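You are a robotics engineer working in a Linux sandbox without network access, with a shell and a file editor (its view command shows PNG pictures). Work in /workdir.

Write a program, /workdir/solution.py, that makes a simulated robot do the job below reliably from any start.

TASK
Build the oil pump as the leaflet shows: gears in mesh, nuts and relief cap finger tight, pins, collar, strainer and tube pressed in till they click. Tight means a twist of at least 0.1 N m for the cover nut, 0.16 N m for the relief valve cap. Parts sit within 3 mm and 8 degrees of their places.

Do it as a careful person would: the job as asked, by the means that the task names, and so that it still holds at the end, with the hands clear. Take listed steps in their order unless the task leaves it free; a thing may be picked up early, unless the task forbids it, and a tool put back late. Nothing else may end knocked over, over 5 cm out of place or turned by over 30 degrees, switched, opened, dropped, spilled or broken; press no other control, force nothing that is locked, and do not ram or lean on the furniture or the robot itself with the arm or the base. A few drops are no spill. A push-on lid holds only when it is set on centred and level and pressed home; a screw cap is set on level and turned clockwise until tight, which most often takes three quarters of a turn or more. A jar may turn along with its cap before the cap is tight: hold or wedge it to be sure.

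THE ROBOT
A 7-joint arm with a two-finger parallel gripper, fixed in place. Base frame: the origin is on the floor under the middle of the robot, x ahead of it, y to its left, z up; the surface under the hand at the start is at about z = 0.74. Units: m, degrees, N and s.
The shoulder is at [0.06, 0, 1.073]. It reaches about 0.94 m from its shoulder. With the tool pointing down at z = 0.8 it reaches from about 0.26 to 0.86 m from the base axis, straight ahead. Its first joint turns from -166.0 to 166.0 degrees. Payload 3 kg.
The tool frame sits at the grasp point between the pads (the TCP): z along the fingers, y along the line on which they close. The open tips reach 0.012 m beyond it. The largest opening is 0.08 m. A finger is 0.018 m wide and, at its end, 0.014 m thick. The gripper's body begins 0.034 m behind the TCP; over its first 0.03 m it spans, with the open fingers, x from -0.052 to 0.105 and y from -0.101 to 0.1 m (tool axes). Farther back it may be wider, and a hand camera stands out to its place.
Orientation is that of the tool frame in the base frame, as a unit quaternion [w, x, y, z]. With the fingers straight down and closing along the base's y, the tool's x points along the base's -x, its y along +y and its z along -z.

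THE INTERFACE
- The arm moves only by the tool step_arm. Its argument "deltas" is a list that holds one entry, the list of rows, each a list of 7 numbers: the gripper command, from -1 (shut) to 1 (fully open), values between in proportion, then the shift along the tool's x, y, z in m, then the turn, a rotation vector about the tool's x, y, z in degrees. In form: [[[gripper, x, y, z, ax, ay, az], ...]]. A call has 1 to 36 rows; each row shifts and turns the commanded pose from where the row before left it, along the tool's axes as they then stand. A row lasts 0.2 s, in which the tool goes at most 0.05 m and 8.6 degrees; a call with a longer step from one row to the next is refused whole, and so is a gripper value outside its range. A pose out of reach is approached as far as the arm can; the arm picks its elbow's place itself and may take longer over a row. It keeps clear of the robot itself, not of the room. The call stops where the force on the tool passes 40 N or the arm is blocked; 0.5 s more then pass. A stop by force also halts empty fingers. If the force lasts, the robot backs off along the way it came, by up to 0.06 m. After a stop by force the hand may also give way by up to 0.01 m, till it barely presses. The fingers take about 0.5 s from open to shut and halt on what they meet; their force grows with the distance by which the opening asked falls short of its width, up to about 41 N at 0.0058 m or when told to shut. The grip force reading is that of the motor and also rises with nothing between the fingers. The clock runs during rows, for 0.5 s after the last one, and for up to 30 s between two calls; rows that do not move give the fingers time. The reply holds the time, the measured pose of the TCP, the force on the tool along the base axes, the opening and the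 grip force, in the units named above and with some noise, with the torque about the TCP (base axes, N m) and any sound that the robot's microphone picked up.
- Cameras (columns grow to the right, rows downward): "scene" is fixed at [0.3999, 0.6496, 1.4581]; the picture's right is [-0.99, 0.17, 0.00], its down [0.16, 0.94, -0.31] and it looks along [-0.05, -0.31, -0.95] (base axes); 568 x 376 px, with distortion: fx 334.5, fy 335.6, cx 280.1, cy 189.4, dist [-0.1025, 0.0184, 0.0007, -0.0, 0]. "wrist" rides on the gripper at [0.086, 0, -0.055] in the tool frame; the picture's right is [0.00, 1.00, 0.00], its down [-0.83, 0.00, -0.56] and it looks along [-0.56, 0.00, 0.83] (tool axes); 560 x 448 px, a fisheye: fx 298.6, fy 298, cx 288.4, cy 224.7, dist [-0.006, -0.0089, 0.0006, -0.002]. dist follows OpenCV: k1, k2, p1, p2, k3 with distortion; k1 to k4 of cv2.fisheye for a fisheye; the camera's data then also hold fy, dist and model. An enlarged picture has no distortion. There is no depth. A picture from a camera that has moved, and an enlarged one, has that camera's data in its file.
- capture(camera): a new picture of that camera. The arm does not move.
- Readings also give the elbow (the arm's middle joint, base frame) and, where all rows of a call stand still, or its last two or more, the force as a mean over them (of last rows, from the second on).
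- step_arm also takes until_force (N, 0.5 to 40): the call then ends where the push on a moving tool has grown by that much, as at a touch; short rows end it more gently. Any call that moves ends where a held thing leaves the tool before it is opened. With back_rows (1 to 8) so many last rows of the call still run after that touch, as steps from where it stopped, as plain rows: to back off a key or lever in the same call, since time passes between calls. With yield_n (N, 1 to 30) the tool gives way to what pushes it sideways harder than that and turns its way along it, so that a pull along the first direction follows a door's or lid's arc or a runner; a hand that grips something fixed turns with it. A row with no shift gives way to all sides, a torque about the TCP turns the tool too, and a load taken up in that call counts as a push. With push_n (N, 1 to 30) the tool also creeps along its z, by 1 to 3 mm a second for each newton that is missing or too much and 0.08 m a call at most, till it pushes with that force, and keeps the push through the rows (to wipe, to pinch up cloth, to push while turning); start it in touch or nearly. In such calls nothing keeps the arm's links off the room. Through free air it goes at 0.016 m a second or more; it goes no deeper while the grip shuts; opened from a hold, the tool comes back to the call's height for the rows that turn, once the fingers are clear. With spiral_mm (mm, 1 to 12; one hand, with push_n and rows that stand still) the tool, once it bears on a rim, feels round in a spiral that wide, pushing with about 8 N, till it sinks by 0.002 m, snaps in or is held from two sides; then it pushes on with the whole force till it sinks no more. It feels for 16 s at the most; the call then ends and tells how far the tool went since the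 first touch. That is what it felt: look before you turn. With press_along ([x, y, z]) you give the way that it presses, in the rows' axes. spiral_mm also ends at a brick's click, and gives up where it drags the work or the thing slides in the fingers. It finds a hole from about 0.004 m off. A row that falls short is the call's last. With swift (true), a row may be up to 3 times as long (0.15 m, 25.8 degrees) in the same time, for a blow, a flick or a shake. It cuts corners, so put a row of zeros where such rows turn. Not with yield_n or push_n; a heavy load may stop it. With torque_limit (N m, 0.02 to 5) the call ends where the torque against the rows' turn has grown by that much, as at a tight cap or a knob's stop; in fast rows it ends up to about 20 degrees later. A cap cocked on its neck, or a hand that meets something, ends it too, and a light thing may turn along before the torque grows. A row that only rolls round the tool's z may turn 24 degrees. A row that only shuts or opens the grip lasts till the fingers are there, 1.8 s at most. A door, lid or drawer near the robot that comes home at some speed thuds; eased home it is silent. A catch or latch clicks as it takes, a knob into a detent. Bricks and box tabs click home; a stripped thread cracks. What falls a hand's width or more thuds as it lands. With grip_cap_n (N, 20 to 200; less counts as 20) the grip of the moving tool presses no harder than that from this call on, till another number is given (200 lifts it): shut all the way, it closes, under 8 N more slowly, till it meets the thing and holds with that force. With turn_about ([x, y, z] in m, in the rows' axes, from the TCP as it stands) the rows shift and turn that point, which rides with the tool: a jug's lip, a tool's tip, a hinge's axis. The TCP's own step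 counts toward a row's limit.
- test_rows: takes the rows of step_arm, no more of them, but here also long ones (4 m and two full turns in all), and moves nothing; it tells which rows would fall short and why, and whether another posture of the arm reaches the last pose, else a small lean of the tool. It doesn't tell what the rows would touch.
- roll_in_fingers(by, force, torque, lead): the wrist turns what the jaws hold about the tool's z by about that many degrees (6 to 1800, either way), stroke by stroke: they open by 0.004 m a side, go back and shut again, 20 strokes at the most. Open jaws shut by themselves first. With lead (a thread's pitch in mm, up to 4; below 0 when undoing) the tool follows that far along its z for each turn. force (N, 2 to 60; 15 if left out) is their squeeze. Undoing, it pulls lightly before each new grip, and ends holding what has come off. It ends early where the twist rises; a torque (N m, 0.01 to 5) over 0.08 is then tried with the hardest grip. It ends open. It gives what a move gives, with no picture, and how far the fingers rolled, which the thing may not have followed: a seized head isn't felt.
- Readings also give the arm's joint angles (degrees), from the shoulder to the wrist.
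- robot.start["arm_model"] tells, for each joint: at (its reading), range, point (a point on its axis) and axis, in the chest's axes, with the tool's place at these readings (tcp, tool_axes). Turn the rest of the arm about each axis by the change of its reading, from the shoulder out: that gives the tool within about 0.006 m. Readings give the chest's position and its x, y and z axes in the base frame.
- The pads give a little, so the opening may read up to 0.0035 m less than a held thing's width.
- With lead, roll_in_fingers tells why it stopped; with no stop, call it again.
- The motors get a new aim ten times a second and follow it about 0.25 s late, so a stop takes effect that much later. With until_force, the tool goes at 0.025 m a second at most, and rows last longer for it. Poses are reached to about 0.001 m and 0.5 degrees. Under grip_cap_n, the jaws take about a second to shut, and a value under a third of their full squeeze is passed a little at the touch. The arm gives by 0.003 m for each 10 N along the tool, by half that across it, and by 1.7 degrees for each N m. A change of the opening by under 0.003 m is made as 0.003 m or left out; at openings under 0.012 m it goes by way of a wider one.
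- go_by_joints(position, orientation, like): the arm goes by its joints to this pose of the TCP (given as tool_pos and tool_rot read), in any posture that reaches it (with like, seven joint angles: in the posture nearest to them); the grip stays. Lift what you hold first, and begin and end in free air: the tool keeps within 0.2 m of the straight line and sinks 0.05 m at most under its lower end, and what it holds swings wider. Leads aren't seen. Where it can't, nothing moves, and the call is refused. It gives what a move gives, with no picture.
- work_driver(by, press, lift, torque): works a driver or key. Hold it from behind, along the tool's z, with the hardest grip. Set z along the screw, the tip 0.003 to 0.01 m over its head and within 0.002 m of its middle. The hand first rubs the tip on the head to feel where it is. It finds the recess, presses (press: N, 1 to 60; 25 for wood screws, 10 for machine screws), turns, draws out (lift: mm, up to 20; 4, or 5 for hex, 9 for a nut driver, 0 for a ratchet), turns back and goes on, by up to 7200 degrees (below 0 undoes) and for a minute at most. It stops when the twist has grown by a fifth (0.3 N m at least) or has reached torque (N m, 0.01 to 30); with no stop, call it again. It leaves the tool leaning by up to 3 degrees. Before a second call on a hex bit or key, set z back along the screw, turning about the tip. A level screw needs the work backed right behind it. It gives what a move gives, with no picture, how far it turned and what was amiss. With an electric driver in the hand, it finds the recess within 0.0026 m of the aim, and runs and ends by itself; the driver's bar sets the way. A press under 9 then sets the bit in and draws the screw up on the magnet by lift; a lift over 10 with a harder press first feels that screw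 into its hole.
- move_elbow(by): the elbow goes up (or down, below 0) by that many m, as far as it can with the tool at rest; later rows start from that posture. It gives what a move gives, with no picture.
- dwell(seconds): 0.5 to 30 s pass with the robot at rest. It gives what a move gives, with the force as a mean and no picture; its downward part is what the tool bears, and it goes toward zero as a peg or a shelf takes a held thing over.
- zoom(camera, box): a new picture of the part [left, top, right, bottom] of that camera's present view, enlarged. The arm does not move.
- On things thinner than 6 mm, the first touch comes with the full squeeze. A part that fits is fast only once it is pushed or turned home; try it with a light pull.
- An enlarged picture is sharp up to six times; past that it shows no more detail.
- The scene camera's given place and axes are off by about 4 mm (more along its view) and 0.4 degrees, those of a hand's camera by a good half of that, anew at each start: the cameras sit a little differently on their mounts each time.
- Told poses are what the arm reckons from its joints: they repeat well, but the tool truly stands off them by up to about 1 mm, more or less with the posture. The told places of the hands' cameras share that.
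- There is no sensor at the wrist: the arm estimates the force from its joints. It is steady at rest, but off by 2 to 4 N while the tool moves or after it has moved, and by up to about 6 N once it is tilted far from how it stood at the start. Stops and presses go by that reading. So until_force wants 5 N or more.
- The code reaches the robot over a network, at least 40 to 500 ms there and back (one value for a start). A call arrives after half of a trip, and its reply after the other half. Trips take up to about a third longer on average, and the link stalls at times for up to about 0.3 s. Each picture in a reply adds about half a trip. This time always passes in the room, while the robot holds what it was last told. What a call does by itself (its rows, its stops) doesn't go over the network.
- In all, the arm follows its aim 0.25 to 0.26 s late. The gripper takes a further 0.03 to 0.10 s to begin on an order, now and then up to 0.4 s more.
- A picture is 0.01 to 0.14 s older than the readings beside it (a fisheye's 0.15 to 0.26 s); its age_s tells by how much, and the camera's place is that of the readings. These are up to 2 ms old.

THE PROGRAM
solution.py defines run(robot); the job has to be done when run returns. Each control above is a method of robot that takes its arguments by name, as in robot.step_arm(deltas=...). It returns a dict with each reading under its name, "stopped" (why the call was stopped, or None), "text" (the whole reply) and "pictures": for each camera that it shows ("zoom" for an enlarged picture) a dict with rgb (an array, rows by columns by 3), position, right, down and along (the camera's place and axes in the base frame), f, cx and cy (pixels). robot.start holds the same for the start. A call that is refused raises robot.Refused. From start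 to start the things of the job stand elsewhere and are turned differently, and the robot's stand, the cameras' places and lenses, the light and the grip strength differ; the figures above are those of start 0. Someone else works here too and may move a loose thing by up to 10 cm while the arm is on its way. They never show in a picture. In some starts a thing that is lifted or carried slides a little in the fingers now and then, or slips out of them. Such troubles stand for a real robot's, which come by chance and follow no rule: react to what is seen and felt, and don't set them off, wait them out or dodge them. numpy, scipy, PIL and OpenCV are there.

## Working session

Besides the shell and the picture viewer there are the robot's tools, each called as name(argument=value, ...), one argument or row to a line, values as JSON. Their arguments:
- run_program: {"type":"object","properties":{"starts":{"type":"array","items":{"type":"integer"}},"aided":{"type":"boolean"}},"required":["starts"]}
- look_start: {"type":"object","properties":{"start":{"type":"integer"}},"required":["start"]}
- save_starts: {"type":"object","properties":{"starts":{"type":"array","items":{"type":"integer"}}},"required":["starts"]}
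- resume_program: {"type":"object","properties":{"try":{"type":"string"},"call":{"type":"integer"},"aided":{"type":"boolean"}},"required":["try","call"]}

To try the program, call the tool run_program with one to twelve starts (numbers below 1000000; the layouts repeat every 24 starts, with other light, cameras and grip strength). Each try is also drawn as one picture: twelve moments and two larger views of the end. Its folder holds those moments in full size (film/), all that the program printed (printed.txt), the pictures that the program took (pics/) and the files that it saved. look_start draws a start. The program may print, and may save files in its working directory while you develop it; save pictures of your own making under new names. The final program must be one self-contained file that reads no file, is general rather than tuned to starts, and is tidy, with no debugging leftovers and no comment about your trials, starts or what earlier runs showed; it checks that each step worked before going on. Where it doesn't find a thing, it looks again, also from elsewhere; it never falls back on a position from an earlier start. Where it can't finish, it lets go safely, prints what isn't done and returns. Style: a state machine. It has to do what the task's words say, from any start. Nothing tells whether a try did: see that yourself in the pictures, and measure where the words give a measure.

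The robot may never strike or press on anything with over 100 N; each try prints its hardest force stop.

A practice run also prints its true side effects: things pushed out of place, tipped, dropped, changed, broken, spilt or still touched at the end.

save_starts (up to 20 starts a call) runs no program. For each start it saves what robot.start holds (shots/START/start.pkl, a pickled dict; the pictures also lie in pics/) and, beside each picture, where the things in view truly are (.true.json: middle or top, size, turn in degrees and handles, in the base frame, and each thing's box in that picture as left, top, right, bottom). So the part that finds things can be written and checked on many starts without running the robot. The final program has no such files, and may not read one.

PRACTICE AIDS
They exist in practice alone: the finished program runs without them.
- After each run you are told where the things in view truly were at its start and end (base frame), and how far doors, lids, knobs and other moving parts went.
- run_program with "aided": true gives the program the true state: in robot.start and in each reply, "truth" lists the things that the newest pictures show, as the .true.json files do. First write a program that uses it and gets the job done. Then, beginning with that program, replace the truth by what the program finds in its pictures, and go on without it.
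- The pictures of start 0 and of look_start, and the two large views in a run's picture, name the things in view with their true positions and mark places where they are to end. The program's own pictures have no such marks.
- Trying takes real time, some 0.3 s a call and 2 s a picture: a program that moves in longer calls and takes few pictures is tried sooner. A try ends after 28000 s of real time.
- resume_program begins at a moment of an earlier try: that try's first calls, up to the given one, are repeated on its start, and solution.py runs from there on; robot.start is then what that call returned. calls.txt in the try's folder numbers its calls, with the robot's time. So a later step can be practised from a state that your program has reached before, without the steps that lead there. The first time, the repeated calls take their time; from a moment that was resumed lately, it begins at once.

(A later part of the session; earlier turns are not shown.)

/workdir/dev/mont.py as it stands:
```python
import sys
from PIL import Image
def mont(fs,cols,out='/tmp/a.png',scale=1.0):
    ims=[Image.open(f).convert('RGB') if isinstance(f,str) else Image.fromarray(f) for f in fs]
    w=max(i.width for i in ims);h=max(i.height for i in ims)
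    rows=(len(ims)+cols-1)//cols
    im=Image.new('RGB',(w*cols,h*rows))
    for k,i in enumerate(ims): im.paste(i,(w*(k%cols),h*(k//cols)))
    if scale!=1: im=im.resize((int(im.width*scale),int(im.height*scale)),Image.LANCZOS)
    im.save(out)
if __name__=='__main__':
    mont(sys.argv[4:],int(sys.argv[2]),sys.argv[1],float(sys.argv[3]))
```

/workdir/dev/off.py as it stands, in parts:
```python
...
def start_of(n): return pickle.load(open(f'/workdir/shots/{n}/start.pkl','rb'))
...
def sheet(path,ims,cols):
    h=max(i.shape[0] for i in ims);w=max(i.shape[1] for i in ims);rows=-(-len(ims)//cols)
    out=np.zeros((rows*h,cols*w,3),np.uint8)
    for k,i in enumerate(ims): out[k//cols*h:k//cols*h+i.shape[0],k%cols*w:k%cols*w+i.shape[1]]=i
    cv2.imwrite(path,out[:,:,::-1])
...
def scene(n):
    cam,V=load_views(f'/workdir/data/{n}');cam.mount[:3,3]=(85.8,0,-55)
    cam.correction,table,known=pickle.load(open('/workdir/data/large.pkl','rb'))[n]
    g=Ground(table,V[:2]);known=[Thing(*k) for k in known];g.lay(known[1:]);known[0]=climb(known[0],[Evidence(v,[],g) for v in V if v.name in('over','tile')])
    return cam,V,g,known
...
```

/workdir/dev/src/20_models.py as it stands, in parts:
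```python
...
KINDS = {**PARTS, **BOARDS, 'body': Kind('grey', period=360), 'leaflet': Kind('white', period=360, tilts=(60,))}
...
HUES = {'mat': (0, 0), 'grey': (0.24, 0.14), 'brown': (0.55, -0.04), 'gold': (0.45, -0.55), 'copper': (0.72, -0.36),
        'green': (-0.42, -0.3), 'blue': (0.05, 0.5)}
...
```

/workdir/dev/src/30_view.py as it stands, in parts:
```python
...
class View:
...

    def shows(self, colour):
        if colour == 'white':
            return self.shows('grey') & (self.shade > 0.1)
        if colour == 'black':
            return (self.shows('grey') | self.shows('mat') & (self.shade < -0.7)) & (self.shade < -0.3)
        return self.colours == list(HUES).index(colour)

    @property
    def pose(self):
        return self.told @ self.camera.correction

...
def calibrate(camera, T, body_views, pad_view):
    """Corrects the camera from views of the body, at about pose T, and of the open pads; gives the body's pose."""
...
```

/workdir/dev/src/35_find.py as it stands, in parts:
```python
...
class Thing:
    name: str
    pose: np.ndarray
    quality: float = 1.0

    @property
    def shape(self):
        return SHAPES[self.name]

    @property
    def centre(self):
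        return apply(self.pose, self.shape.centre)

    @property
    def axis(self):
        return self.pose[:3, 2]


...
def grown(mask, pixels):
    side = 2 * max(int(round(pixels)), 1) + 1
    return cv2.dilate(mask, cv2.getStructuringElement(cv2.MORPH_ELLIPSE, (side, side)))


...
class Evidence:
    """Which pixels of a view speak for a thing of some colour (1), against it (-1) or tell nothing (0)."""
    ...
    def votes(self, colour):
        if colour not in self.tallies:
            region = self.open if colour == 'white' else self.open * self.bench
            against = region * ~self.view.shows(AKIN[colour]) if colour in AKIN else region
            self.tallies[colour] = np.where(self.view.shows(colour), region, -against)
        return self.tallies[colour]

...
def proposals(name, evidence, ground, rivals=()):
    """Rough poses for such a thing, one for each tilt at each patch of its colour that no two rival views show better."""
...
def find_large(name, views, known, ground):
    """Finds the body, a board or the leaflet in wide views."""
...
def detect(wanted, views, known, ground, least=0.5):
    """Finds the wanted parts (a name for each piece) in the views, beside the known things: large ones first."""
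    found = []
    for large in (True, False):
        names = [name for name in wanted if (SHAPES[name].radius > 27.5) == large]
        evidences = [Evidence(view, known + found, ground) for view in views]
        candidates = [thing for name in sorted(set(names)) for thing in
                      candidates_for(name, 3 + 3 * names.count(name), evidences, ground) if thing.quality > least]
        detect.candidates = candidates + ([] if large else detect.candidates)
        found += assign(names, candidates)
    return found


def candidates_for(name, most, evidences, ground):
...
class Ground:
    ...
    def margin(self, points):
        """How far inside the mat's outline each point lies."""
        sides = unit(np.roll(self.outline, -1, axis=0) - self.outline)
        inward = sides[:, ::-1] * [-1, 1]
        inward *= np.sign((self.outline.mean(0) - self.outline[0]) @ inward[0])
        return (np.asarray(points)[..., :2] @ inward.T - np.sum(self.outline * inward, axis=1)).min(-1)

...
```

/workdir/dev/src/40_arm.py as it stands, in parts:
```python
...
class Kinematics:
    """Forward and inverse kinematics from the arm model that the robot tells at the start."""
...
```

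```bash
cd /workdir && cat > /tmp/t1.py <<'EOF'
exec(open('/workdir/dev/off.py').read())
ims=[]
for n,nm in ((6,'tube'),(8,'tube'),(10,'tube'),(9,'sprocket'),(8,'pin')):
    cam,V,g,known=scene(n);tiles=[v for v in V if v.name=='tile'];E=[Evidence(v,known,g) for v in tiles]
    col=KINDS[nm].colour;print(n,nm,[int((e.votes(col)>0).sum()) for e in E])
    for e in E: 
        P=proposals(nm,e,g,tiles)
        if P: print('  ',[(t.centre.round().tolist(),round(t.quality,2)) for t in sorted(P,key=lambda t:-t.quality)[:2]])
    C=candidates_for(nm,6,E,g);print([(t.centre.round().tolist(),round(float(t.quality),2)) for t in C])
    e=max(E,key=lambda e:(e.votes(col)>0).sum()) if nm=='tube' else max(E,key=lambda e:e.view.margin(np.array([747,339,748.]) if n==9 else np.array([6,597,746.])))
    ims+=[e.view.rgb,np.dstack([(e.votes(col).astype(int)*100+120).astype(np.uint8)]*3)]
sheet('/tmp/a.png',[cv2.resize(i,None,fx=.55,fy=.55,interpolation=cv2.INTER_AREA) for i in ims[::2]+ims[1::2]],5)
EOF
python3 /tmp/t1.py
```

```text
6 tube [53, 36, 74, 0, 3, 68, 124, 55, 1432, 55, 0, 1437, 2089, 0, 131, 23]
   [([747.0, 302.0, 753.0], 0.51)]
   [([749.0, 303.0, 753.0], 0.54), ([737.0, 306.0, 771.0], 0.46)]
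[([747.0, 302.0, 753.0], 0.48), ([734.0, 305.0, 771.0], 0.12)]
8 tube [0, 33, 33, 0, 0, 1, 123, 14, 1338, 230, 1191, 1641, 134, 0, 25, 10]
   [([781.0, 211.0, 753.0], 0.59), ([764.0, 222.0, 771.0], 0.42)]
   [([779.0, 213.0, 753.0], 0.54), ([779.0, 213.0, 771.0], 0.44)]
   [([784.0, 214.0, 753.0], 0.59), ([796.0, 205.0, 771.0], 0.47)]
[([780.0, 211.0, 753.0], 0.47), ([780.0, 211.0, 753.0], 0.47), ([782.0, 212.0, 753.0], 0.29), ([796.0, 205.0, 773.0], 0.14), ([778.0, 211.0, 772.0], 0.15), ([763.0, 224.0, 771.0], 0.13)]
10 tube [1620, 1459, 21, 0, 0, 18, 83, 12, 1929, 4, 17, 68, 99, 144, 168, 14]
   [([397.0, 190.0, 753.0], 0.53), ([400.0, 184.0, 771.0], 0.44)]
   [([399.0, 191.0, 753.0], 0.59), ([413.0, 189.0, 771.0], 0.44)]
[([397.0, 189.0, 753.0], 0.25), ([398.0, 187.0, 752.0], 0.49), ([415.0, 191.0, 771.0], 0.14), ([400.0, 185.0, 771.0], 0.15)]
9 sprocket [10807, 7645, 7290, 677, 1141, 3658, 7029, 11470, 22619, 9519, 2652, 14176, 16405, 5013, 2662, 1199]
   [([579.0, 163.0, 750.0], 0.65), ([578.0, 164.0, 750.0], 0.64)]
   [([382.0, 327.0, 768.0], 0.51), ([383.0, 327.0, 768.0], 0.5)]
   [([439.0, 478.0, 798.0], 0.64), ([437.0, 476.0, 803.0], 0.62)]
   [([464.0, 453.0, 801.0], 0.56), ([467.0, 454.0, 806.0], 0.55)]
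   [([585.0, 162.0, 750.0], 0.7), ([585.0, 158.0, 750.0], 0.69)]
   [([749.0, 340.0, 750.0], 0.76), ([749.0, 342.0, 750.0], 0.74)]
   [([746.0, 344.0, 750.0], 0.77), ([747.0, 341.0, 750.0], 0.75)]
[([746.0, 341.0, 750.0], 0.34), ([746.0, 339.0, 750.0], 0.32), ([746.0, 339.0, 750.0], 0.47), ([746.0, 343.0, 750.0], 0.34), ([584.0, 156.0, 750.0], 0.17), ([585.0, 159.0, 748.0], 0.17)]
8 pin [9549, 5246, 1783, 1384, 1666, 2869, 3920, 5484, 9407, 7550, 1578, 3550, 2221, 3293, 3518, 1388]
   [([422.0, 229.0, 752.0], 0.94), ([453.0, 207.0, 752.0], 0.91)]
   [([362.0, 268.0, 752.0], 0.95), ([451.0, 209.0, 752.0], 0.9)]
   [([342.0, 473.0, 747.0], 0.89), ([361.0, 268.0, 752.0], 0.85)]
   [([6.0, 595.0, 747.0], 0.8), ([4.0, 595.0, 752.0], 0.71)]
   [([7.0, 597.0, 749.0], 0.79), ([8.0, 597.0, 751.0], 0.77)]
   [([347.0, 477.0, 775.0], 0.87), ([347.0, 477.0, 777.0], 0.87)]
   [([460.0, 508.0, 747.0], 0.75), ([455.0, 452.0, 759.0], 0.74)]
   [([660.0, 70.0, 752.0], 0.68), ([662.0, 72.0, 747.0], 0.63)]
   [([557.0, 96.0, 747.0], 0.71), ([562.0, 95.0, 752.0], 0.67)]
   [([664.0, 74.0, 747.0], 0.79), ([800.0, 219.0, 747.0], 0.79)]
   [([787.0, 232.0, 747.0], 0.73), ([803.0, 213.0, 752.0], 0.65)]
   [([609.0, 374.0, 751.0], 0.42), ([610.0, 372.0, 747.0], 0.42)]
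   [([391.0, 776.0, 752.0], 0.95), ([388.0, 779.0, 747.0], 0.88)]
   [([395.0, 775.0, 752.0], 0.93), ([397.0, 776.0, 747.0], 0.89)]
[([391.0, 775.0, 752.0], 0.4), ([452.0, 206.0, 752.0], 0.44), ([452.0, 207.0, 750.0], 0.49), ([394.0, 775.0, 752.0], 0.47), ([362.0, 268.0, 752.0], 0.54), ([424.0, 226.0, 754.0], 0.42)]
```

View /tmp/a.png

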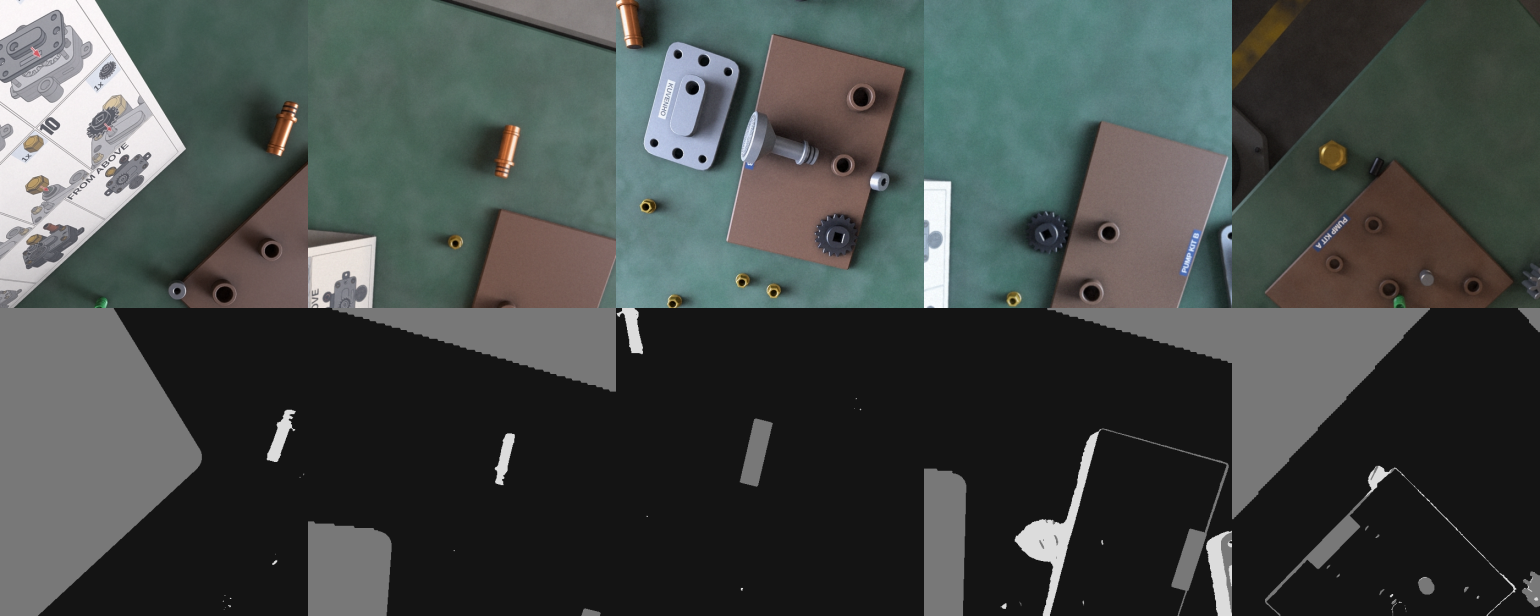

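```bash
cd /workdir && python3 - <<'EOF'
p='/workdir/dev/src/30_view.py';s=open(p).read()
a=s.index("    def shows(self, colour):");b=s.index("    @property\n    def pose")
s=s[:a]+'''    def shows(self, colour):
        if colour == 'white':
            return self.shows('grey') & (self.shade > 0.1)
        core = self.shows('grey') & (self.shade < -0.35) if colour == 'black' else self.colours == list(HUES).index(colour)
        if colour in ('black', 'copper'):  # blur gives their borders to other hues
            core = cv2.morphologyEx(core.astype(np.uint8), cv2.MORPH_OPEN, np.ones((3, 3), np.uint8))
            return grown(core, 1 if colour == 'black' else 2) > 0
        return core

'''+s[b:]
open(p,'w').write(s)
EOF
sed -i 's/radius > 27.5/radius > 26/' dev/src/35_find.py
(python3 /tmp/t2.py 0 1 2 3 4 5 > /tmp/o1 2>&1 & python3 /tmp/t2.py 6 7 8 9 10 11 > /tmp/o2 2>&1; wait); cat /tmp/o1 /tmp/o2 | sed 's/np.float64//g;s/\(\.[0-9][0-9]\)[0-9]*/\1/g'
```

```text
0 31 s missing []  (tube q0.86 tilt 93) (strainer q0.90 tilt 76) | stray None rival ((-0.13), 'cap', 'cap')
1 34 s missing []  (tube q0.76 tilt 93) | stray None rival ((6.64e-05), 'idler gear', 'drive gear')
2 35 s missing []  (tube q0.68 tilt 93) (strainer q0.83 tilt 69) | stray None rival ((-0.10), 'nut', 'nut')
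3 31 s missing []  [sprocket q0.63 d2.9 tilt 0/0] (tube q0.81 tilt 93) (strainer q0.80 tilt 76) | stray None rival ((-0.14), 'cap', 'cap')
4 31 s missing []  (tube q0.72 tilt 93) (strainer q0.74 tilt 76) | stray None rival ((-0.14), 'cap', 'cap')
5 39 s missing []  (tube q0.82 tilt 94) (strainer q0.79 tilt 91) | stray None rival ((-0.12), 'cap', 'cap')
6 35 s missing []  [collar q0.83 d0.5 tilt 10/0] (tube q0.60 tilt 93) (strainer q0.83 tilt 75) | stray None rival ((-0.09), 'idler gear', 'drive gear')
7 33 s missing []  (tube q0.82 tilt 93) | stray None rival ((-0.11), 'cap', 'cap')
8 37 s missing []  (tube q0.57 tilt 93) (strainer q0.82 tilt 76) | stray None rival ((-0.14), 'cap', 'cap')
9 32 s missing []  (tube q0.86 tilt 93) (strainer q0.78 tilt 76) | stray None rival ((-0.11), 'nut', 'nut')
10 34 s missing []  (tube q0.59 tilt 93) (strainer q0.78 tilt 75) | stray None rival ((-0.10), 'cap', 'cap')
11 44 s missing []  [pin q0.69 d1.6 tilt 75/90] | stray None rival ((-0.06), 'nut', 'nut')
```

```bash
cd /workdir
cp /tmp/t2.py dev/t_detect.py; cat > /tmp/t1.py <<'EOF'
exec(open('/workdir/dev/off.py').read())
for n in range(12):
    s=start_of(n);K=Kinematics(s);print(n,np.array(s['pictures']['scene']['position']),np.array(s['tool_pos']),K.shoulder)
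print(K.points,K.axes,K.zero);print(list(s))
EOF
python3 /tmp/t1.py; ls data/3/film; python3 dev/mont.py /tmp/a.png 2 0.7 $(ls data/3/film/* | sed -n '2p;7p;11p;13p')
```

```text
0 [0.4  0.65 1.46] [0.13 0.49 1.02] [  59.9   -0.1 1073. ]
1 [0.22 0.5  1.46] [0.07 0.47 1.02] [  60.    0. 1073.]
2 [0.4  0.65 1.46] [0.46 0.03 1.1 ] [  59.9    0.1 1072.9]
3 [0.22 0.65 1.3 ] [0.4  0.14 1.07] [  59.9    0.  1073. ]
4 [0.4  0.5  1.46] [0.39 0.12 1.05] [  59.9    -0.08 1072.9 ]
5 [ 0.4  -0.65  1.46] [0.36 0.43 1.08] [  59.8    0.1 1073. ]
6 [0.05 0.65 1.46] [0.37 0.31 1.04] [  59.8   -0.1 1072.8]
7 [0.4  0.5  1.46] [0.2  0.33 1.02] [  60.1   -0.1 1072.9]
8 [0.4  0.65 1.46] [0.11 0.43 1.07] [  59.8   -0.1 1073. ]
9 [ 0.4  -0.5   1.46] [0.26 0.49 1.08] [  59.9    0.1 1073.1]
10 [0.05 0.65 1.46] [0.48 0.13 1.01] [  60.     -0.08 1073.2 ]
11 [ 0.4  -0.5   1.46] [0.01 0.46 1.08] [  59.9   -0.1 1073.1]
[[  59.9   -0.1 1073.1]
 [  59.9   -0.1 1073.1]
 [ -17.3  -86.9 1367. ]
 [ -24.1   -7.6 1388.6]
 [  -0.6  370.  1283. ]
 [  -0.6  370.  1283. ]
 [  10.4  457.3 1176. ]] [[ 0.    0.    1.  ]
 [-0.75  0.66  0.  ]
 [-0.24 -0.27  0.93]
 [-0.97 -0.01 -0.26]
 [ 0.11  0.88 -0.46]
 [-0.99  0.13  0.  ]
 [-0.   -0.   -1.  ]] [ 48.33 -21.57  44.44 134.04  16.88  62.77  82.78]
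['stopped', 'text', 'time_s', 'tool_pos', 'tool_rot', 'ft_force', 'ft_torque', 'opening', 'grip_force', 'joint angles', 'elbow', 'chest position', 'chest axes', 'pictures', 'arm_model']
00_0s.png
01_5s.png
02_18s.png
03_25s.png
04_38s.png
05_47s.png
06_60s.png
07_65s.png
08_76s.png
09_83s.png
10_94s.png
11_97s.png
```

View /tmp/a.png

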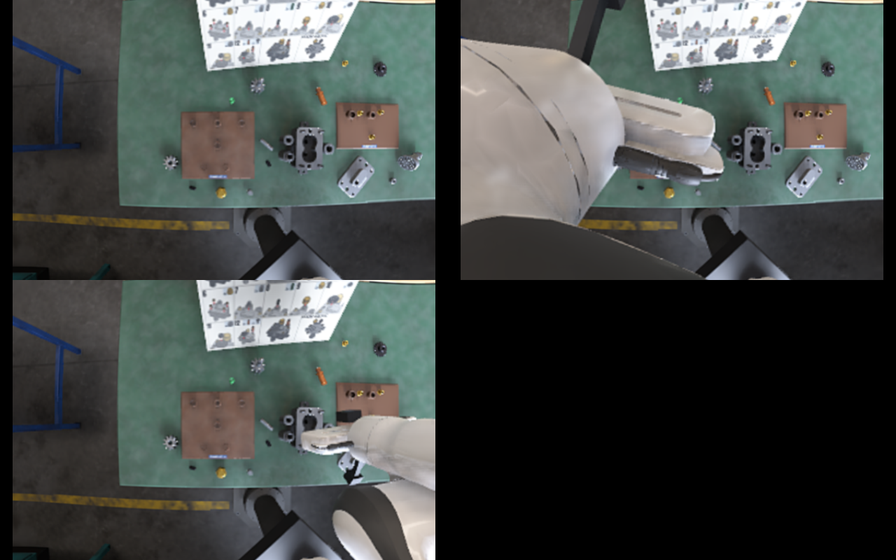

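```bash
cd /workdir && ls -la dev dev/src runs | head -80 && wc -l dev/src/*
```

```text
dev:
total 68
drwxr-xr-x 3 agent agent 4096 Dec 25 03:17 .
drwxr-xr-x 8 agent agent 4096 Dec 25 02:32 ..
-rw-r--r-- 1 agent agent 4589 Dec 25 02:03 base0.py
-rwxr-xr-x 1 agent agent  198 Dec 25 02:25 build.sh
-rw-r--r-- 1 agent agent 2404 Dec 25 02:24 collect.py
-rw-r--r-- 1 agent agent 1720 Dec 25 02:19 m_b.py
-rw-r--r-- 1 agent agent 1576 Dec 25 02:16 m_body.py
-rw-r--r-- 1 agent agent 3059 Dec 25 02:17 m_parts.py
-rw-r--r-- 1 agent agent 1703 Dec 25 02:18 m_parts_defs.py
-rw-r--r-- 1 agent agent 1026 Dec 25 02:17 m_rect.py
-rw-r--r-- 1 agent agent 3291 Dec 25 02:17 mfit.py
-rw-r--r-- 1 agent agent  578 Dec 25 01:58 mont.py
-rw-r--r-- 1 agent agent 3424 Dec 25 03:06 off.py
drwxr-xr-x 2 agent agent 4096 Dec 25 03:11 src
-rw-r--r-- 1 agent agent 1803 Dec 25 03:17 t_detect.py
-rw-r--r-- 1 agent agent 1440 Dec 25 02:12 util.py

dev/src:
total 72
drwxr-xr-x 2 agent agent  4096 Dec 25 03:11 .
drwxr-xr-x 3 agent agent  4096 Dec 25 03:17 ..
-rw-r--r-- 1 agent agent  1759 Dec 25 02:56 00_head.py
-rw-r--r-- 1 agent agent  7792 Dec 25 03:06 10_shape.py
-rw-r--r-- 1 agent agent  5709 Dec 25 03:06 20_models.py
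-rw-r--r-- 1 agent agent 14698 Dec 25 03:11 30_view.py
-rw-r--r-- 1 agent agent 18584 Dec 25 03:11 35_find.py
-rw-r--r-- 1 agent agent  8006 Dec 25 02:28 40_arm.py

runs:
total 84
drwxr-xr-x 21 agent agent 4096 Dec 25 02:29 .
drwxr-xr-x  8 agent agent 4096 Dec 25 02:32 ..
drwxr-xr-x  3 agent agent 4096 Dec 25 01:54 002_start1
drwxr-xr-x  4 agent agent 4096 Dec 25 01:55 003_start1
drwxr-xr-x  4 agent agent 4096 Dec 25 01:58 004_start1
drwxr-xr-x  4 agent agent 4096 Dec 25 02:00 005_start1
drwxr-xr-x  4 agent agent 4096 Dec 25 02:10 006_start1
drwxr-xr-x  4 agent agent 4096 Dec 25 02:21 007_start1
drwxr-xr-x  4 agent agent 4096 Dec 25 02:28 008_start0
drwxr-xr-x  4 agent agent 4096 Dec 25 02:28 008_start2
drwxr-xr-x  4 agent agent 4096 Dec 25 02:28 008_start3
drwxr-xr-x  4 agent agent 4096 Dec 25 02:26 008_start4
drwxr-xr-x  4 agent agent 4096 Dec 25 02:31 009_start1
drwxr-xr-x  4 agent agent 4096 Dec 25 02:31 009_start10
drwxr-xr-x  4 agent agent 4096 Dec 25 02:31 009_start11
drwxr-xr-x  4 agent agent 4096 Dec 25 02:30 009_start4
drwxr-xr-x  4 agent agent 4096 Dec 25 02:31 009_start5
drwxr-xr-x  4 agent agent 4096 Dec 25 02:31 009_start6
drwxr-xr-x  4 agent agent 4096 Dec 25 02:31 009_start7
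drwxr-xr-x  4 agent agent 4096 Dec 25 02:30 009_start8
drwxr-xr-x  4 agent agent 4096 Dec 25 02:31 009_start9
   71 dev/src/00_head.py
  153 dev/src/10_shape.py
  100 dev/src/20_models.py
  296 dev/src/30_view.py
  366 dev/src/35_find.py
  161 dev/src/40_arm.py
 1147 total
```

```bash
cd /workdir && cat dev/src/00_head.py dev/src/10_shape.py dev/src/20_models.py
```

```text
"""Builds the gear oil pump of the leaflet. Lengths are in mm, angles in degrees, forces in N."""
import itertools
from dataclasses import dataclass, field

import cv2
import numpy as np
from scipy.optimize import linear_sum_assignment
from scipy.spatial.transform import Rotation

# ---------------------------------------------------------------- poses (4 x 4 matrices)

X, Y, Z = np.eye(3)


def unit(v):
    return v / np.maximum(np.linalg.norm(v, axis=-1, keepdims=True), 1e-12)


def pose(rotation=np.eye(3), position=(0, 0, 0)):
    T = np.eye(4)
    T[:3, :3], T[:3, 3] = rotation, position
    return T


def shift(x=0.0, y=0.0, z=0.0):
    return pose(position=(x, y, z))


def turn(axis, degrees):
    return pose(cv2.Rodrigues(np.radians(degrees) * np.asarray(axis, float))[0])


def inverse(T):
    return pose(T[:3, :3].T, -T[:3, :3].T @ T[:3, 3])


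def apply(T, points):
    return np.asarray(points, float) @ T[:3, :3].T + T[:3, 3]


def rotation_vector(R):
    return Rotation.from_matrix(R[:3, :3]).as_rotvec(degrees=True)


def angle_between(a, b):
    return np.degrees(np.arctan2(np.linalg.norm(np.cross(a, b)), np.dot(a, b)))


def swing(a, b):
    """The smallest rotation that takes direction a to direction b."""
    axis = np.cross(a, b)
    if np.linalg.norm(axis) < 1e-9:
        axis = np.cross(a, X if abs(a[0]) < 0.9 else Y)
    return turn(unit(axis), angle_between(a, b))


def about(point, rotation):
    return shift(*point) @ rotation @ shift(*-np.asarray(point))


def wrap(angle, period=360.0):
    return (angle + period / 2) % period - period / 2


def heading(v):
    return np.degrees(np.arctan2(v[1], v[0]))


def level(degrees):
    return np.array([np.cos(np.radians(degrees)), np.sin(np.radians(degrees)), 0.0])


# ---------------------------------------------------------------- shapes

@dataclass
class Solid:
    """A convex outline swept along z; the profile lists (outward offset, height) from the bottom up."""
    outline: np.ndarray
    outward: np.ndarray
    profile: list
    hole: bool = False

    def ring(self, offset):
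        return self.outline + offset * self.outward

    def vertices(self):
        return np.stack([np.c_[self.ring(o), np.full(len(self.outline), z)] for o, z in self.profile])


def circle_points(degrees):
    return np.c_[np.cos(np.radians(degrees)), np.sin(np.radians(degrees))]


def lathe(profile, at=(0, 0), hole=False):
    return Solid(np.tile(np.array(at, float), (48, 1)), circle_points(np.arange(48) * 7.5), profile, hole)


def rod(radius, bottom, top, at=(0, 0), chamfer=0.0):
    if not chamfer:
        return lathe([(radius, bottom), (radius, top)], at)
    return lathe([(radius - chamfer, bottom), (radius, bottom + chamfer),
                  (radius, top - chamfer), (radius - chamfer, top)], at)


def bore(radius, bottom, top, at=(0, 0)):
    return lathe([(radius, bottom), (radius, top)], at, hole=True)


def slab(length, width, corner, bottom, top):
    centres = np.array([[1, 1], [-1, 1], [-1, -1], [1, -1]]) * [length / 2 - corner, width / 2 - corner]
    angles = np.concatenate([90 * k + np.linspace(0, 90, 7) for k in range(4)])
    return Solid(np.repeat(centres, 7, axis=0), circle_points(angles), [(corner, bottom), (corner, top)])


def prism(outline, bottom, top, hole=False):
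    outline = np.array(outline, float)
    return Solid(outline, np.zeros_like(outline), [(0, bottom), (0, top)], hole)


def block(x0, x1, y0, y1, bottom, top, hole=False):
    return prism([(x0, y0), (x1, y0), (x1, y1), (x0, y1)], bottom, top, hole)


def hexagon(across_flats, bottom, top):
    return prism(circle_points(30 + 60 * np.arange(6)) * across_flats / np.sqrt(3), bottom, top)


def toothed(teeth, flank, bottom, top, phase=0.0):
    """A wheel with a tooth at the phase angle; the flank lists (radius, half width) from root to tip."""
    tooth = np.array([(r, -w) for r, w in flank] + [(r, w) for r, w in flank[::-1]])
    outlines = [tooth @ turn(Z, phase + 360 / teeth * k)[:2, :2].T for k in range(teeth)]
    return [prism(outline, bottom, top) for outline in [np.vstack([o[[0, -1]] for o in outlines]), *outlines]]


class Shape:
    """A rigid thing: its volume as voxels and its edges as sample points with both face normals."""

    def __init__(self, solids, spacing=1.5, voxel=0.5):
        corners = np.vstack([s.vertices().reshape(-1, 3) for s in solids if not s.hole])
        self.solids, self.corners, self.voxel = solids, corners, voxel
        self.low, self.high = corners.min(0), corners.max(0)
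        self.centre = (self.low + self.high) / 2
        self.radius = np.linalg.norm(corners - self.centre, axis=1).max()
        self._fill_voxels()
        points, tangents, first, second = map(np.vstack, zip(*(self._edge_samples(s, spacing) for s in solids)))
        outward = unit(first + second)
        real = ~self.contains(points + 1.6 * voxel * outward) & self.contains(points - 1.6 * voxel * outward)
        real &= ~(self.contains(points + 2 * voxel * (first - second)) | self.contains(points + 2 * voxel * (second - first))
                  ) | (np.sum(first * second, axis=1) > 0.5)
        self.points, self.tangents, self.outward = points[real], tangents[real], outward[real]
        self.first, self.second = first[real], second[real]
        self.sharp = np.sum(self.first * self.second, axis=1) < np.cos(np.radians(35))
        rings = [s.vertices()[:, ::2 if len(s.outline) > 30 else 1] for s in solids if not s.hole]
        pieces = [V[k:k + 2].reshape(-1, 3) for V in rings for k in range(len(V) - 1)]
        self.piece_points, self.piece_ends = np.vstack(pieces), np.cumsum([len(piece) for piece in pieces])[:-1]
        self.skin = self._skin(2 * spacing + 0.6)
        self.hull = np.vstack([self.piece_points, self.skin[::max(1, len(self.skin) // 500)]])
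        self.weight_point = self.origin + voxel * (np.argwhere(self.grid[::2, ::2, ::2]).mean(0)[::-1] * 2 + 0.5)

    def _fill_voxels(self):
        self.origin = self.low - 2 * self.voxel
        size = np.ceil((self.high - self.origin) / self.voxel).astype(int) + 3
        self.grid = np.zeros(size[::-1], np.uint8)
        heights = self.origin[2] + self.voxel * (np.arange(size[2]) + 0.5)
        for solid in self.solids:
            offsets, levels = np.array(solid.profile, float).T
            for k in np.flatnonzero((heights > levels[0]) & (heights < levels[-1])):
                ring = (solid.ring(np.interp(heights[k], levels, offsets)) - self.origin[:2]) / self.voxel - 0.5
                cv2.fillPoly(self.grid[k], [np.round(ring * 16).astype(np.int32)], int(not solid.hole), shift=4)

    @staticmethod
    def _edge_samples(solid, spacing):
        V = solid.vertices()
        ahead = np.roll(V, -1, axis=1)
        walls = unit(np.cross(ahead[:-1] - V[1:], ahead[1:] - V[:-1])) * (-1 if solid.hole else 1)
        caps = np.broadcast_to(Z, V[:1].shape)
        faces = np.concatenate([-caps, walls, caps])
        rings = (V, ahead, faces[:-1], faces[1:])
        meridians = (V[:-1], V[1:], np.roll(walls, 1, axis=1), walls)
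        start, end, first, second = (np.vstack([a.reshape(-1, 3), b.reshape(-1, 3)]) for a, b in zip(rings, meridians))
        length = np.linalg.norm(end - start, axis=1)
        total = np.cumsum(length)
        along = np.arange(spacing / 2, total[-1], spacing)
        k = np.searchsorted(total, along)
        tangent = unit(end[k] - start[k])
        return end[k] - tangent * (total[k] - along)[:, None], tangent, first[k], second[k]

    def contains(self, points):
        index = np.clip(((points - self.origin) / self.voxel).astype(int), 0, np.array(self.grid.shape[::-1]) - 1)
        return self.grid[index[..., 2], index[..., 1], index[..., 0]] > 0

    def hides(self, points, eye):
        """Which of the points the shape hides from the eye; all in the shape's own frame."""
        rays = eye - points
        rays[np.abs(rays) < 1e-9] = 1e-9
        a, b = (self.low - points) / rays, (self.high - points) / rays
        enter = np.maximum(np.minimum(a, b).max(1), 0)
        leave = np.minimum(np.maximum(a, b).min(1), 1)
        crossing = np.flatnonzero(leave > enter)
        steps = enter[crossing, None] + (leave - enter)[crossing, None] * np.linspace(0.1, 1, 28) ** 2
        hidden = np.zeros(len(points), bool)
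        hidden[crossing] = self.contains(points[crossing, None] + steps[..., None] * rays[crossing, None]).any(1)
        return hidden

    def visible_edges(self, eye):
        """Indices of the creases and outline points that show from the eye."""
        rays = eye - self.points
        a, b = np.einsum('ij,ij->i', rays, self.first) > 0, np.einsum('ij,ij->i', rays, self.second) > 0
        index = np.flatnonzero((a != b) | (a & self.sharp))
        index = index[~self.hides(self.points[index] + 1.6 * self.voxel * self.outward[index], eye)]
        return index, (a != b)[index]

    def _skin(self, spacing):
        """Points on the surface, about that far apart."""
        z, y, x = np.nonzero(self.grid)
        solid = self.grid
        inner = (solid[z - 1, y, x] & solid[z + 1, y, x] & solid[z, y - 1, x] & solid[z, y + 1, x]
                 & solid[z, y, x - 1] & solid[z, y, x + 1])
        points = self.origin + self.voxel * (np.c_[x, y, z][inner == 0] + 0.5)
        cells = np.floor((points - self.centre) / spacing).astype(int)
        order = np.argsort(-np.linalg.norm(points - self.centre, axis=1))
        _, first = np.unique(cells[order] @ [1, 1000, 1000000], return_index=True)
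        return points[order[first]]


# ---------------------------------------------------------------- the kit

# Places in the body's frame: origin on the table under the gear housing, x along it, relief valve at -x, +y.
FACE, FLOOR, STUD_TOP, NECK_TOP = 43.2, 18.0, 69.0, 57.0
DOWELS = [(55, 0), (-55, 0)]
STUDS = [(52, 30), (-52, -30), (-52, 30), (52, -30)]
IDLER, DRIVE = (20, 0), (-20, 0)
RELIEF, OUTLET, INLET = (-25, 68), (25, 68), (0, -66)
GEAR_FLANK = [(14.65, 1.95), (18.5, 2.85), (21.5, 2.3), (23.85, 0.9)]
BOARD = 8.0
PAD_GAP = 40.0  # the opening at which the pads are looked at


def socket(at, outside, inside, top):
    return [rod(outside, BOARD, top, at), bore(inside, BOARD, top, at)]


SOCKETS = {
    'board A': [*socket((-77.8, 71.8), 11.9, 6.8, 18), *socket((0, 71.8), 11.9, 6.8, 20),
                *socket((77.8, 71.8), 11.9, 6.8, 18), *socket((0, 0), 12.8, 8.1, 16),
                *socket((25, -71.8), 10.8, 6, 14.2), *socket((-45, -71.8), 10.8, 6, 14.2)],
    'board B': [*socket((-78.4, 36.3), 14.8, 10.1, 23.3), *socket((0, 36.3), 12.7, 8.0, 23.3)],
}
SOLIDS = {
    'body': [slab(132.1, 86.4, 14.4, 0, FACE), slab(175.6, 29.5, 7, 0, 7.9), block(-27, 27, 40, 56, 0, 30),
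             bore(4.2, 0, 7.9, (78, 0)), bore(4.2, 0, 7.9, (-78, 0)),
             block(-5, 5, -17.5, 17.5, FLOOR, FACE, hole=True),
             *[bore(5.9, 30, FACE, at) for at in DOWELS],
             *[bore(24.3, FLOOR, FACE, at) for at in (IDLER, DRIVE)],
             *[bore(7.0, 4, FLOOR, at) for at in (IDLER, DRIVE)],
             *[lathe([(3.9, FACE), (3.9, 67.4), (2.7, 68.6)], at) for at in STUDS],
             rod(18.05, 0, 47.1, RELIEF), rod(11.8, 47.1, NECK_TOP, RELIEF), bore(7.9, 12, NECK_TOP, RELIEF),
             rod(16.05, 0, FACE, OUTLET), bore(8.0, 26, FACE, OUTLET),
             rod(18.0, 0, 43.0, INLET), bore(10.05, 26, 43.0, INLET)],
    'pin': [rod(5.9, 0, 22, chamfer=1.3)],
    'spindle': [rod(7.0, 0, 50, chamfer=1.3)],
    'idler gear': [*toothed(10, GEAR_FLANK, 0.3, 24.7), bore(7.15, 0.3, 24.7)],
    'drive gear': [rod(7, 0, 10.4), *toothed(10, GEAR_FLANK, 10.4, 34.6), rod(7, 34.6, 63), block(-5, 5, -5, 5, 63, 79),
                   lathe([(4, 79), (4, 88.9), (3, 89.9)])],
    'cover': [slab(131.9, 86, 14.2, 0.3, 9.3), slab(68.4, 27.9, 12.9, 9.3, 25.4), bore(7.1, 0.3, 25.4, DRIVE),
              *[bore(6.15, 0.3, 9.3, at) for at in DOWELS], *[bore(4.35, 0.3, 9.3, at) for at in STUDS]],
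    'nut': [rod(9.05, 0.5, 1.7), hexagon(13, 1.7, 11.9), bore(4.2, 0.5, 11.9)],
    'plunger': [rod(8.0, 0, 22, chamfer=0.8)],
    'spring': [rod(6.9, 0.5, 29.4), bore(4.7, 0.5, 29.4)],
    'cap': [hexagon(30, 0, 21.1), lathe([(13.6, 21.1), (10, 24.1)]), bore(12, 0, 16)],
    'sprocket': [*toothed(18, [(21.9, 2.65), (26.9, 1.0)], 0, 5.8, -1.3), rod(13.2, 5.8, 16.8),
                 block(-5.6, 5.6, -5.6, 5.6, 0, 16.8, hole=True)],
    'collar': [rod(11.0, 0, 12, chamfer=0.7), bore(4.3, 0, 12)],
    'tube': [lathe([(7, 0), (8, 1), (8, 16)]), rod(12, 16, 20), rod(9, 20, 60), rod(10, 51, 53), bore(6.5, 58, 60)],
    'strainer': [lathe([(9, 0), (10, 1), (10, 15.2)]), rod(14, 15.2, 18.4),
                 lathe([(10, 18.4), (10, 53.6), (28, 70.6), (28, 81.8)])],
    'board A': [block(-119.2, 119.2, -109, 109, 0, BOARD), *SOCKETS['board A']],
    'board B': [block(-123.5, 123.5, -78.7, 78.7, 0, BOARD), *SOCKETS['board B']],
    'label': [block(-37, 37, 0, 19, BOARD - 1, BOARD)],
    'leaflet': [block(-210, 210, 0, 297, -4, 0)],
    'pads': [block(-9.2, 8.4, y, y + 9.5, -6.1, 10.4) for y in (-PAD_GAP / 2 - 9.5, PAD_GAP / 2)],
    'finger': [block(-9.5, 9, -0.3, 15, -6.5, 11), block(-10, 10, 9, 22, -14, -6.5), block(-11, 11, 11, 28, -37, -14)],
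    'palm': [block(-23, 23, -101, 101, -75, -35.5)],
}
COARSE = {'body': (1.5, 0.6), 'cover': (1.2, 0.5), 'board A': (2.5, 1.0), 'board B': (2.5, 1.0), 'leaflet': (6, 2.0),
          'label': (3, 1.0),
          'palm': (6, 2.0), 'finger': (1.0, 0.5), 'pads': (0.5, 0.25)}
SHAPES = {name: Shape(solids, *COARSE.get(name, (0.7, 0.4))) for name, solids in SOLIDS.items()}



@dataclass
class Kind:
    """How a kind of thing looks and lies."""
    colour: str
    shade: tuple = (-9, 9)      # range of its log brightness over the mat's
    period: float = 0           # the turn about its axis after which it looks the same; 0 if round
    tilts: tuple = (0,)         # angles between its axis and the vertical in which it may rest
    reversible: bool = False    # whether both ends are alike


STEEL, BLACK = (-0.45, 9), (-9, -0.4)
PARTS = {
    'pin': Kind('black', BLACK, 0, (0, 90), True),
    'spindle': Kind('grey', STEEL, 0, (0, 90), True),
    'idler gear': Kind('grey', STEEL, 36, (0, 90), True),
    'drive gear': Kind('grey', STEEL, 36, (0, 90, 108)),
    'cover': Kind('grey', STEEL, 360),
    'nut': Kind('gold', period=60, tilts=(0, 100, 180)),
    'plunger': Kind('grey', STEEL, 0, (0, 90), True),
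    'spring': Kind('green', tilts=(0, 90), reversible=True),
    'cap': Kind('gold', period=60, tilts=(0, 90, 180)),
    'sprocket': Kind('black', BLACK, 20, (0, 180)),
    'collar': Kind('grey', STEEL, 0, (0, 90), True),
    'tube': Kind('copper', tilts=(0, 93)),
    'strainer': Kind('grey', STEEL, 0, (60, 76, 180)),
}
BOARDS = {'board A': Kind('brown', period=360), 'board B': Kind('brown', period=360)}
KINDS = {**PARTS, **BOARDS, 'body': Kind('grey', period=360), 'leaflet': Kind('white', period=360, tilts=(60,))}

# Hues as logs of red over green and of blue over green, taken from the mat's.
HUES = {'mat': (0, 0), 'grey': (0.24, 0.14), 'brown': (0.55, -0.04), 'gold': (0.45, -0.55), 'copper': (0.72, -0.36),
        'green': (-0.42, -0.3), 'blue': (0.05, 0.5)}
AKIN = {'black': 'grey'}  # a highlight on a black part looks grey
```

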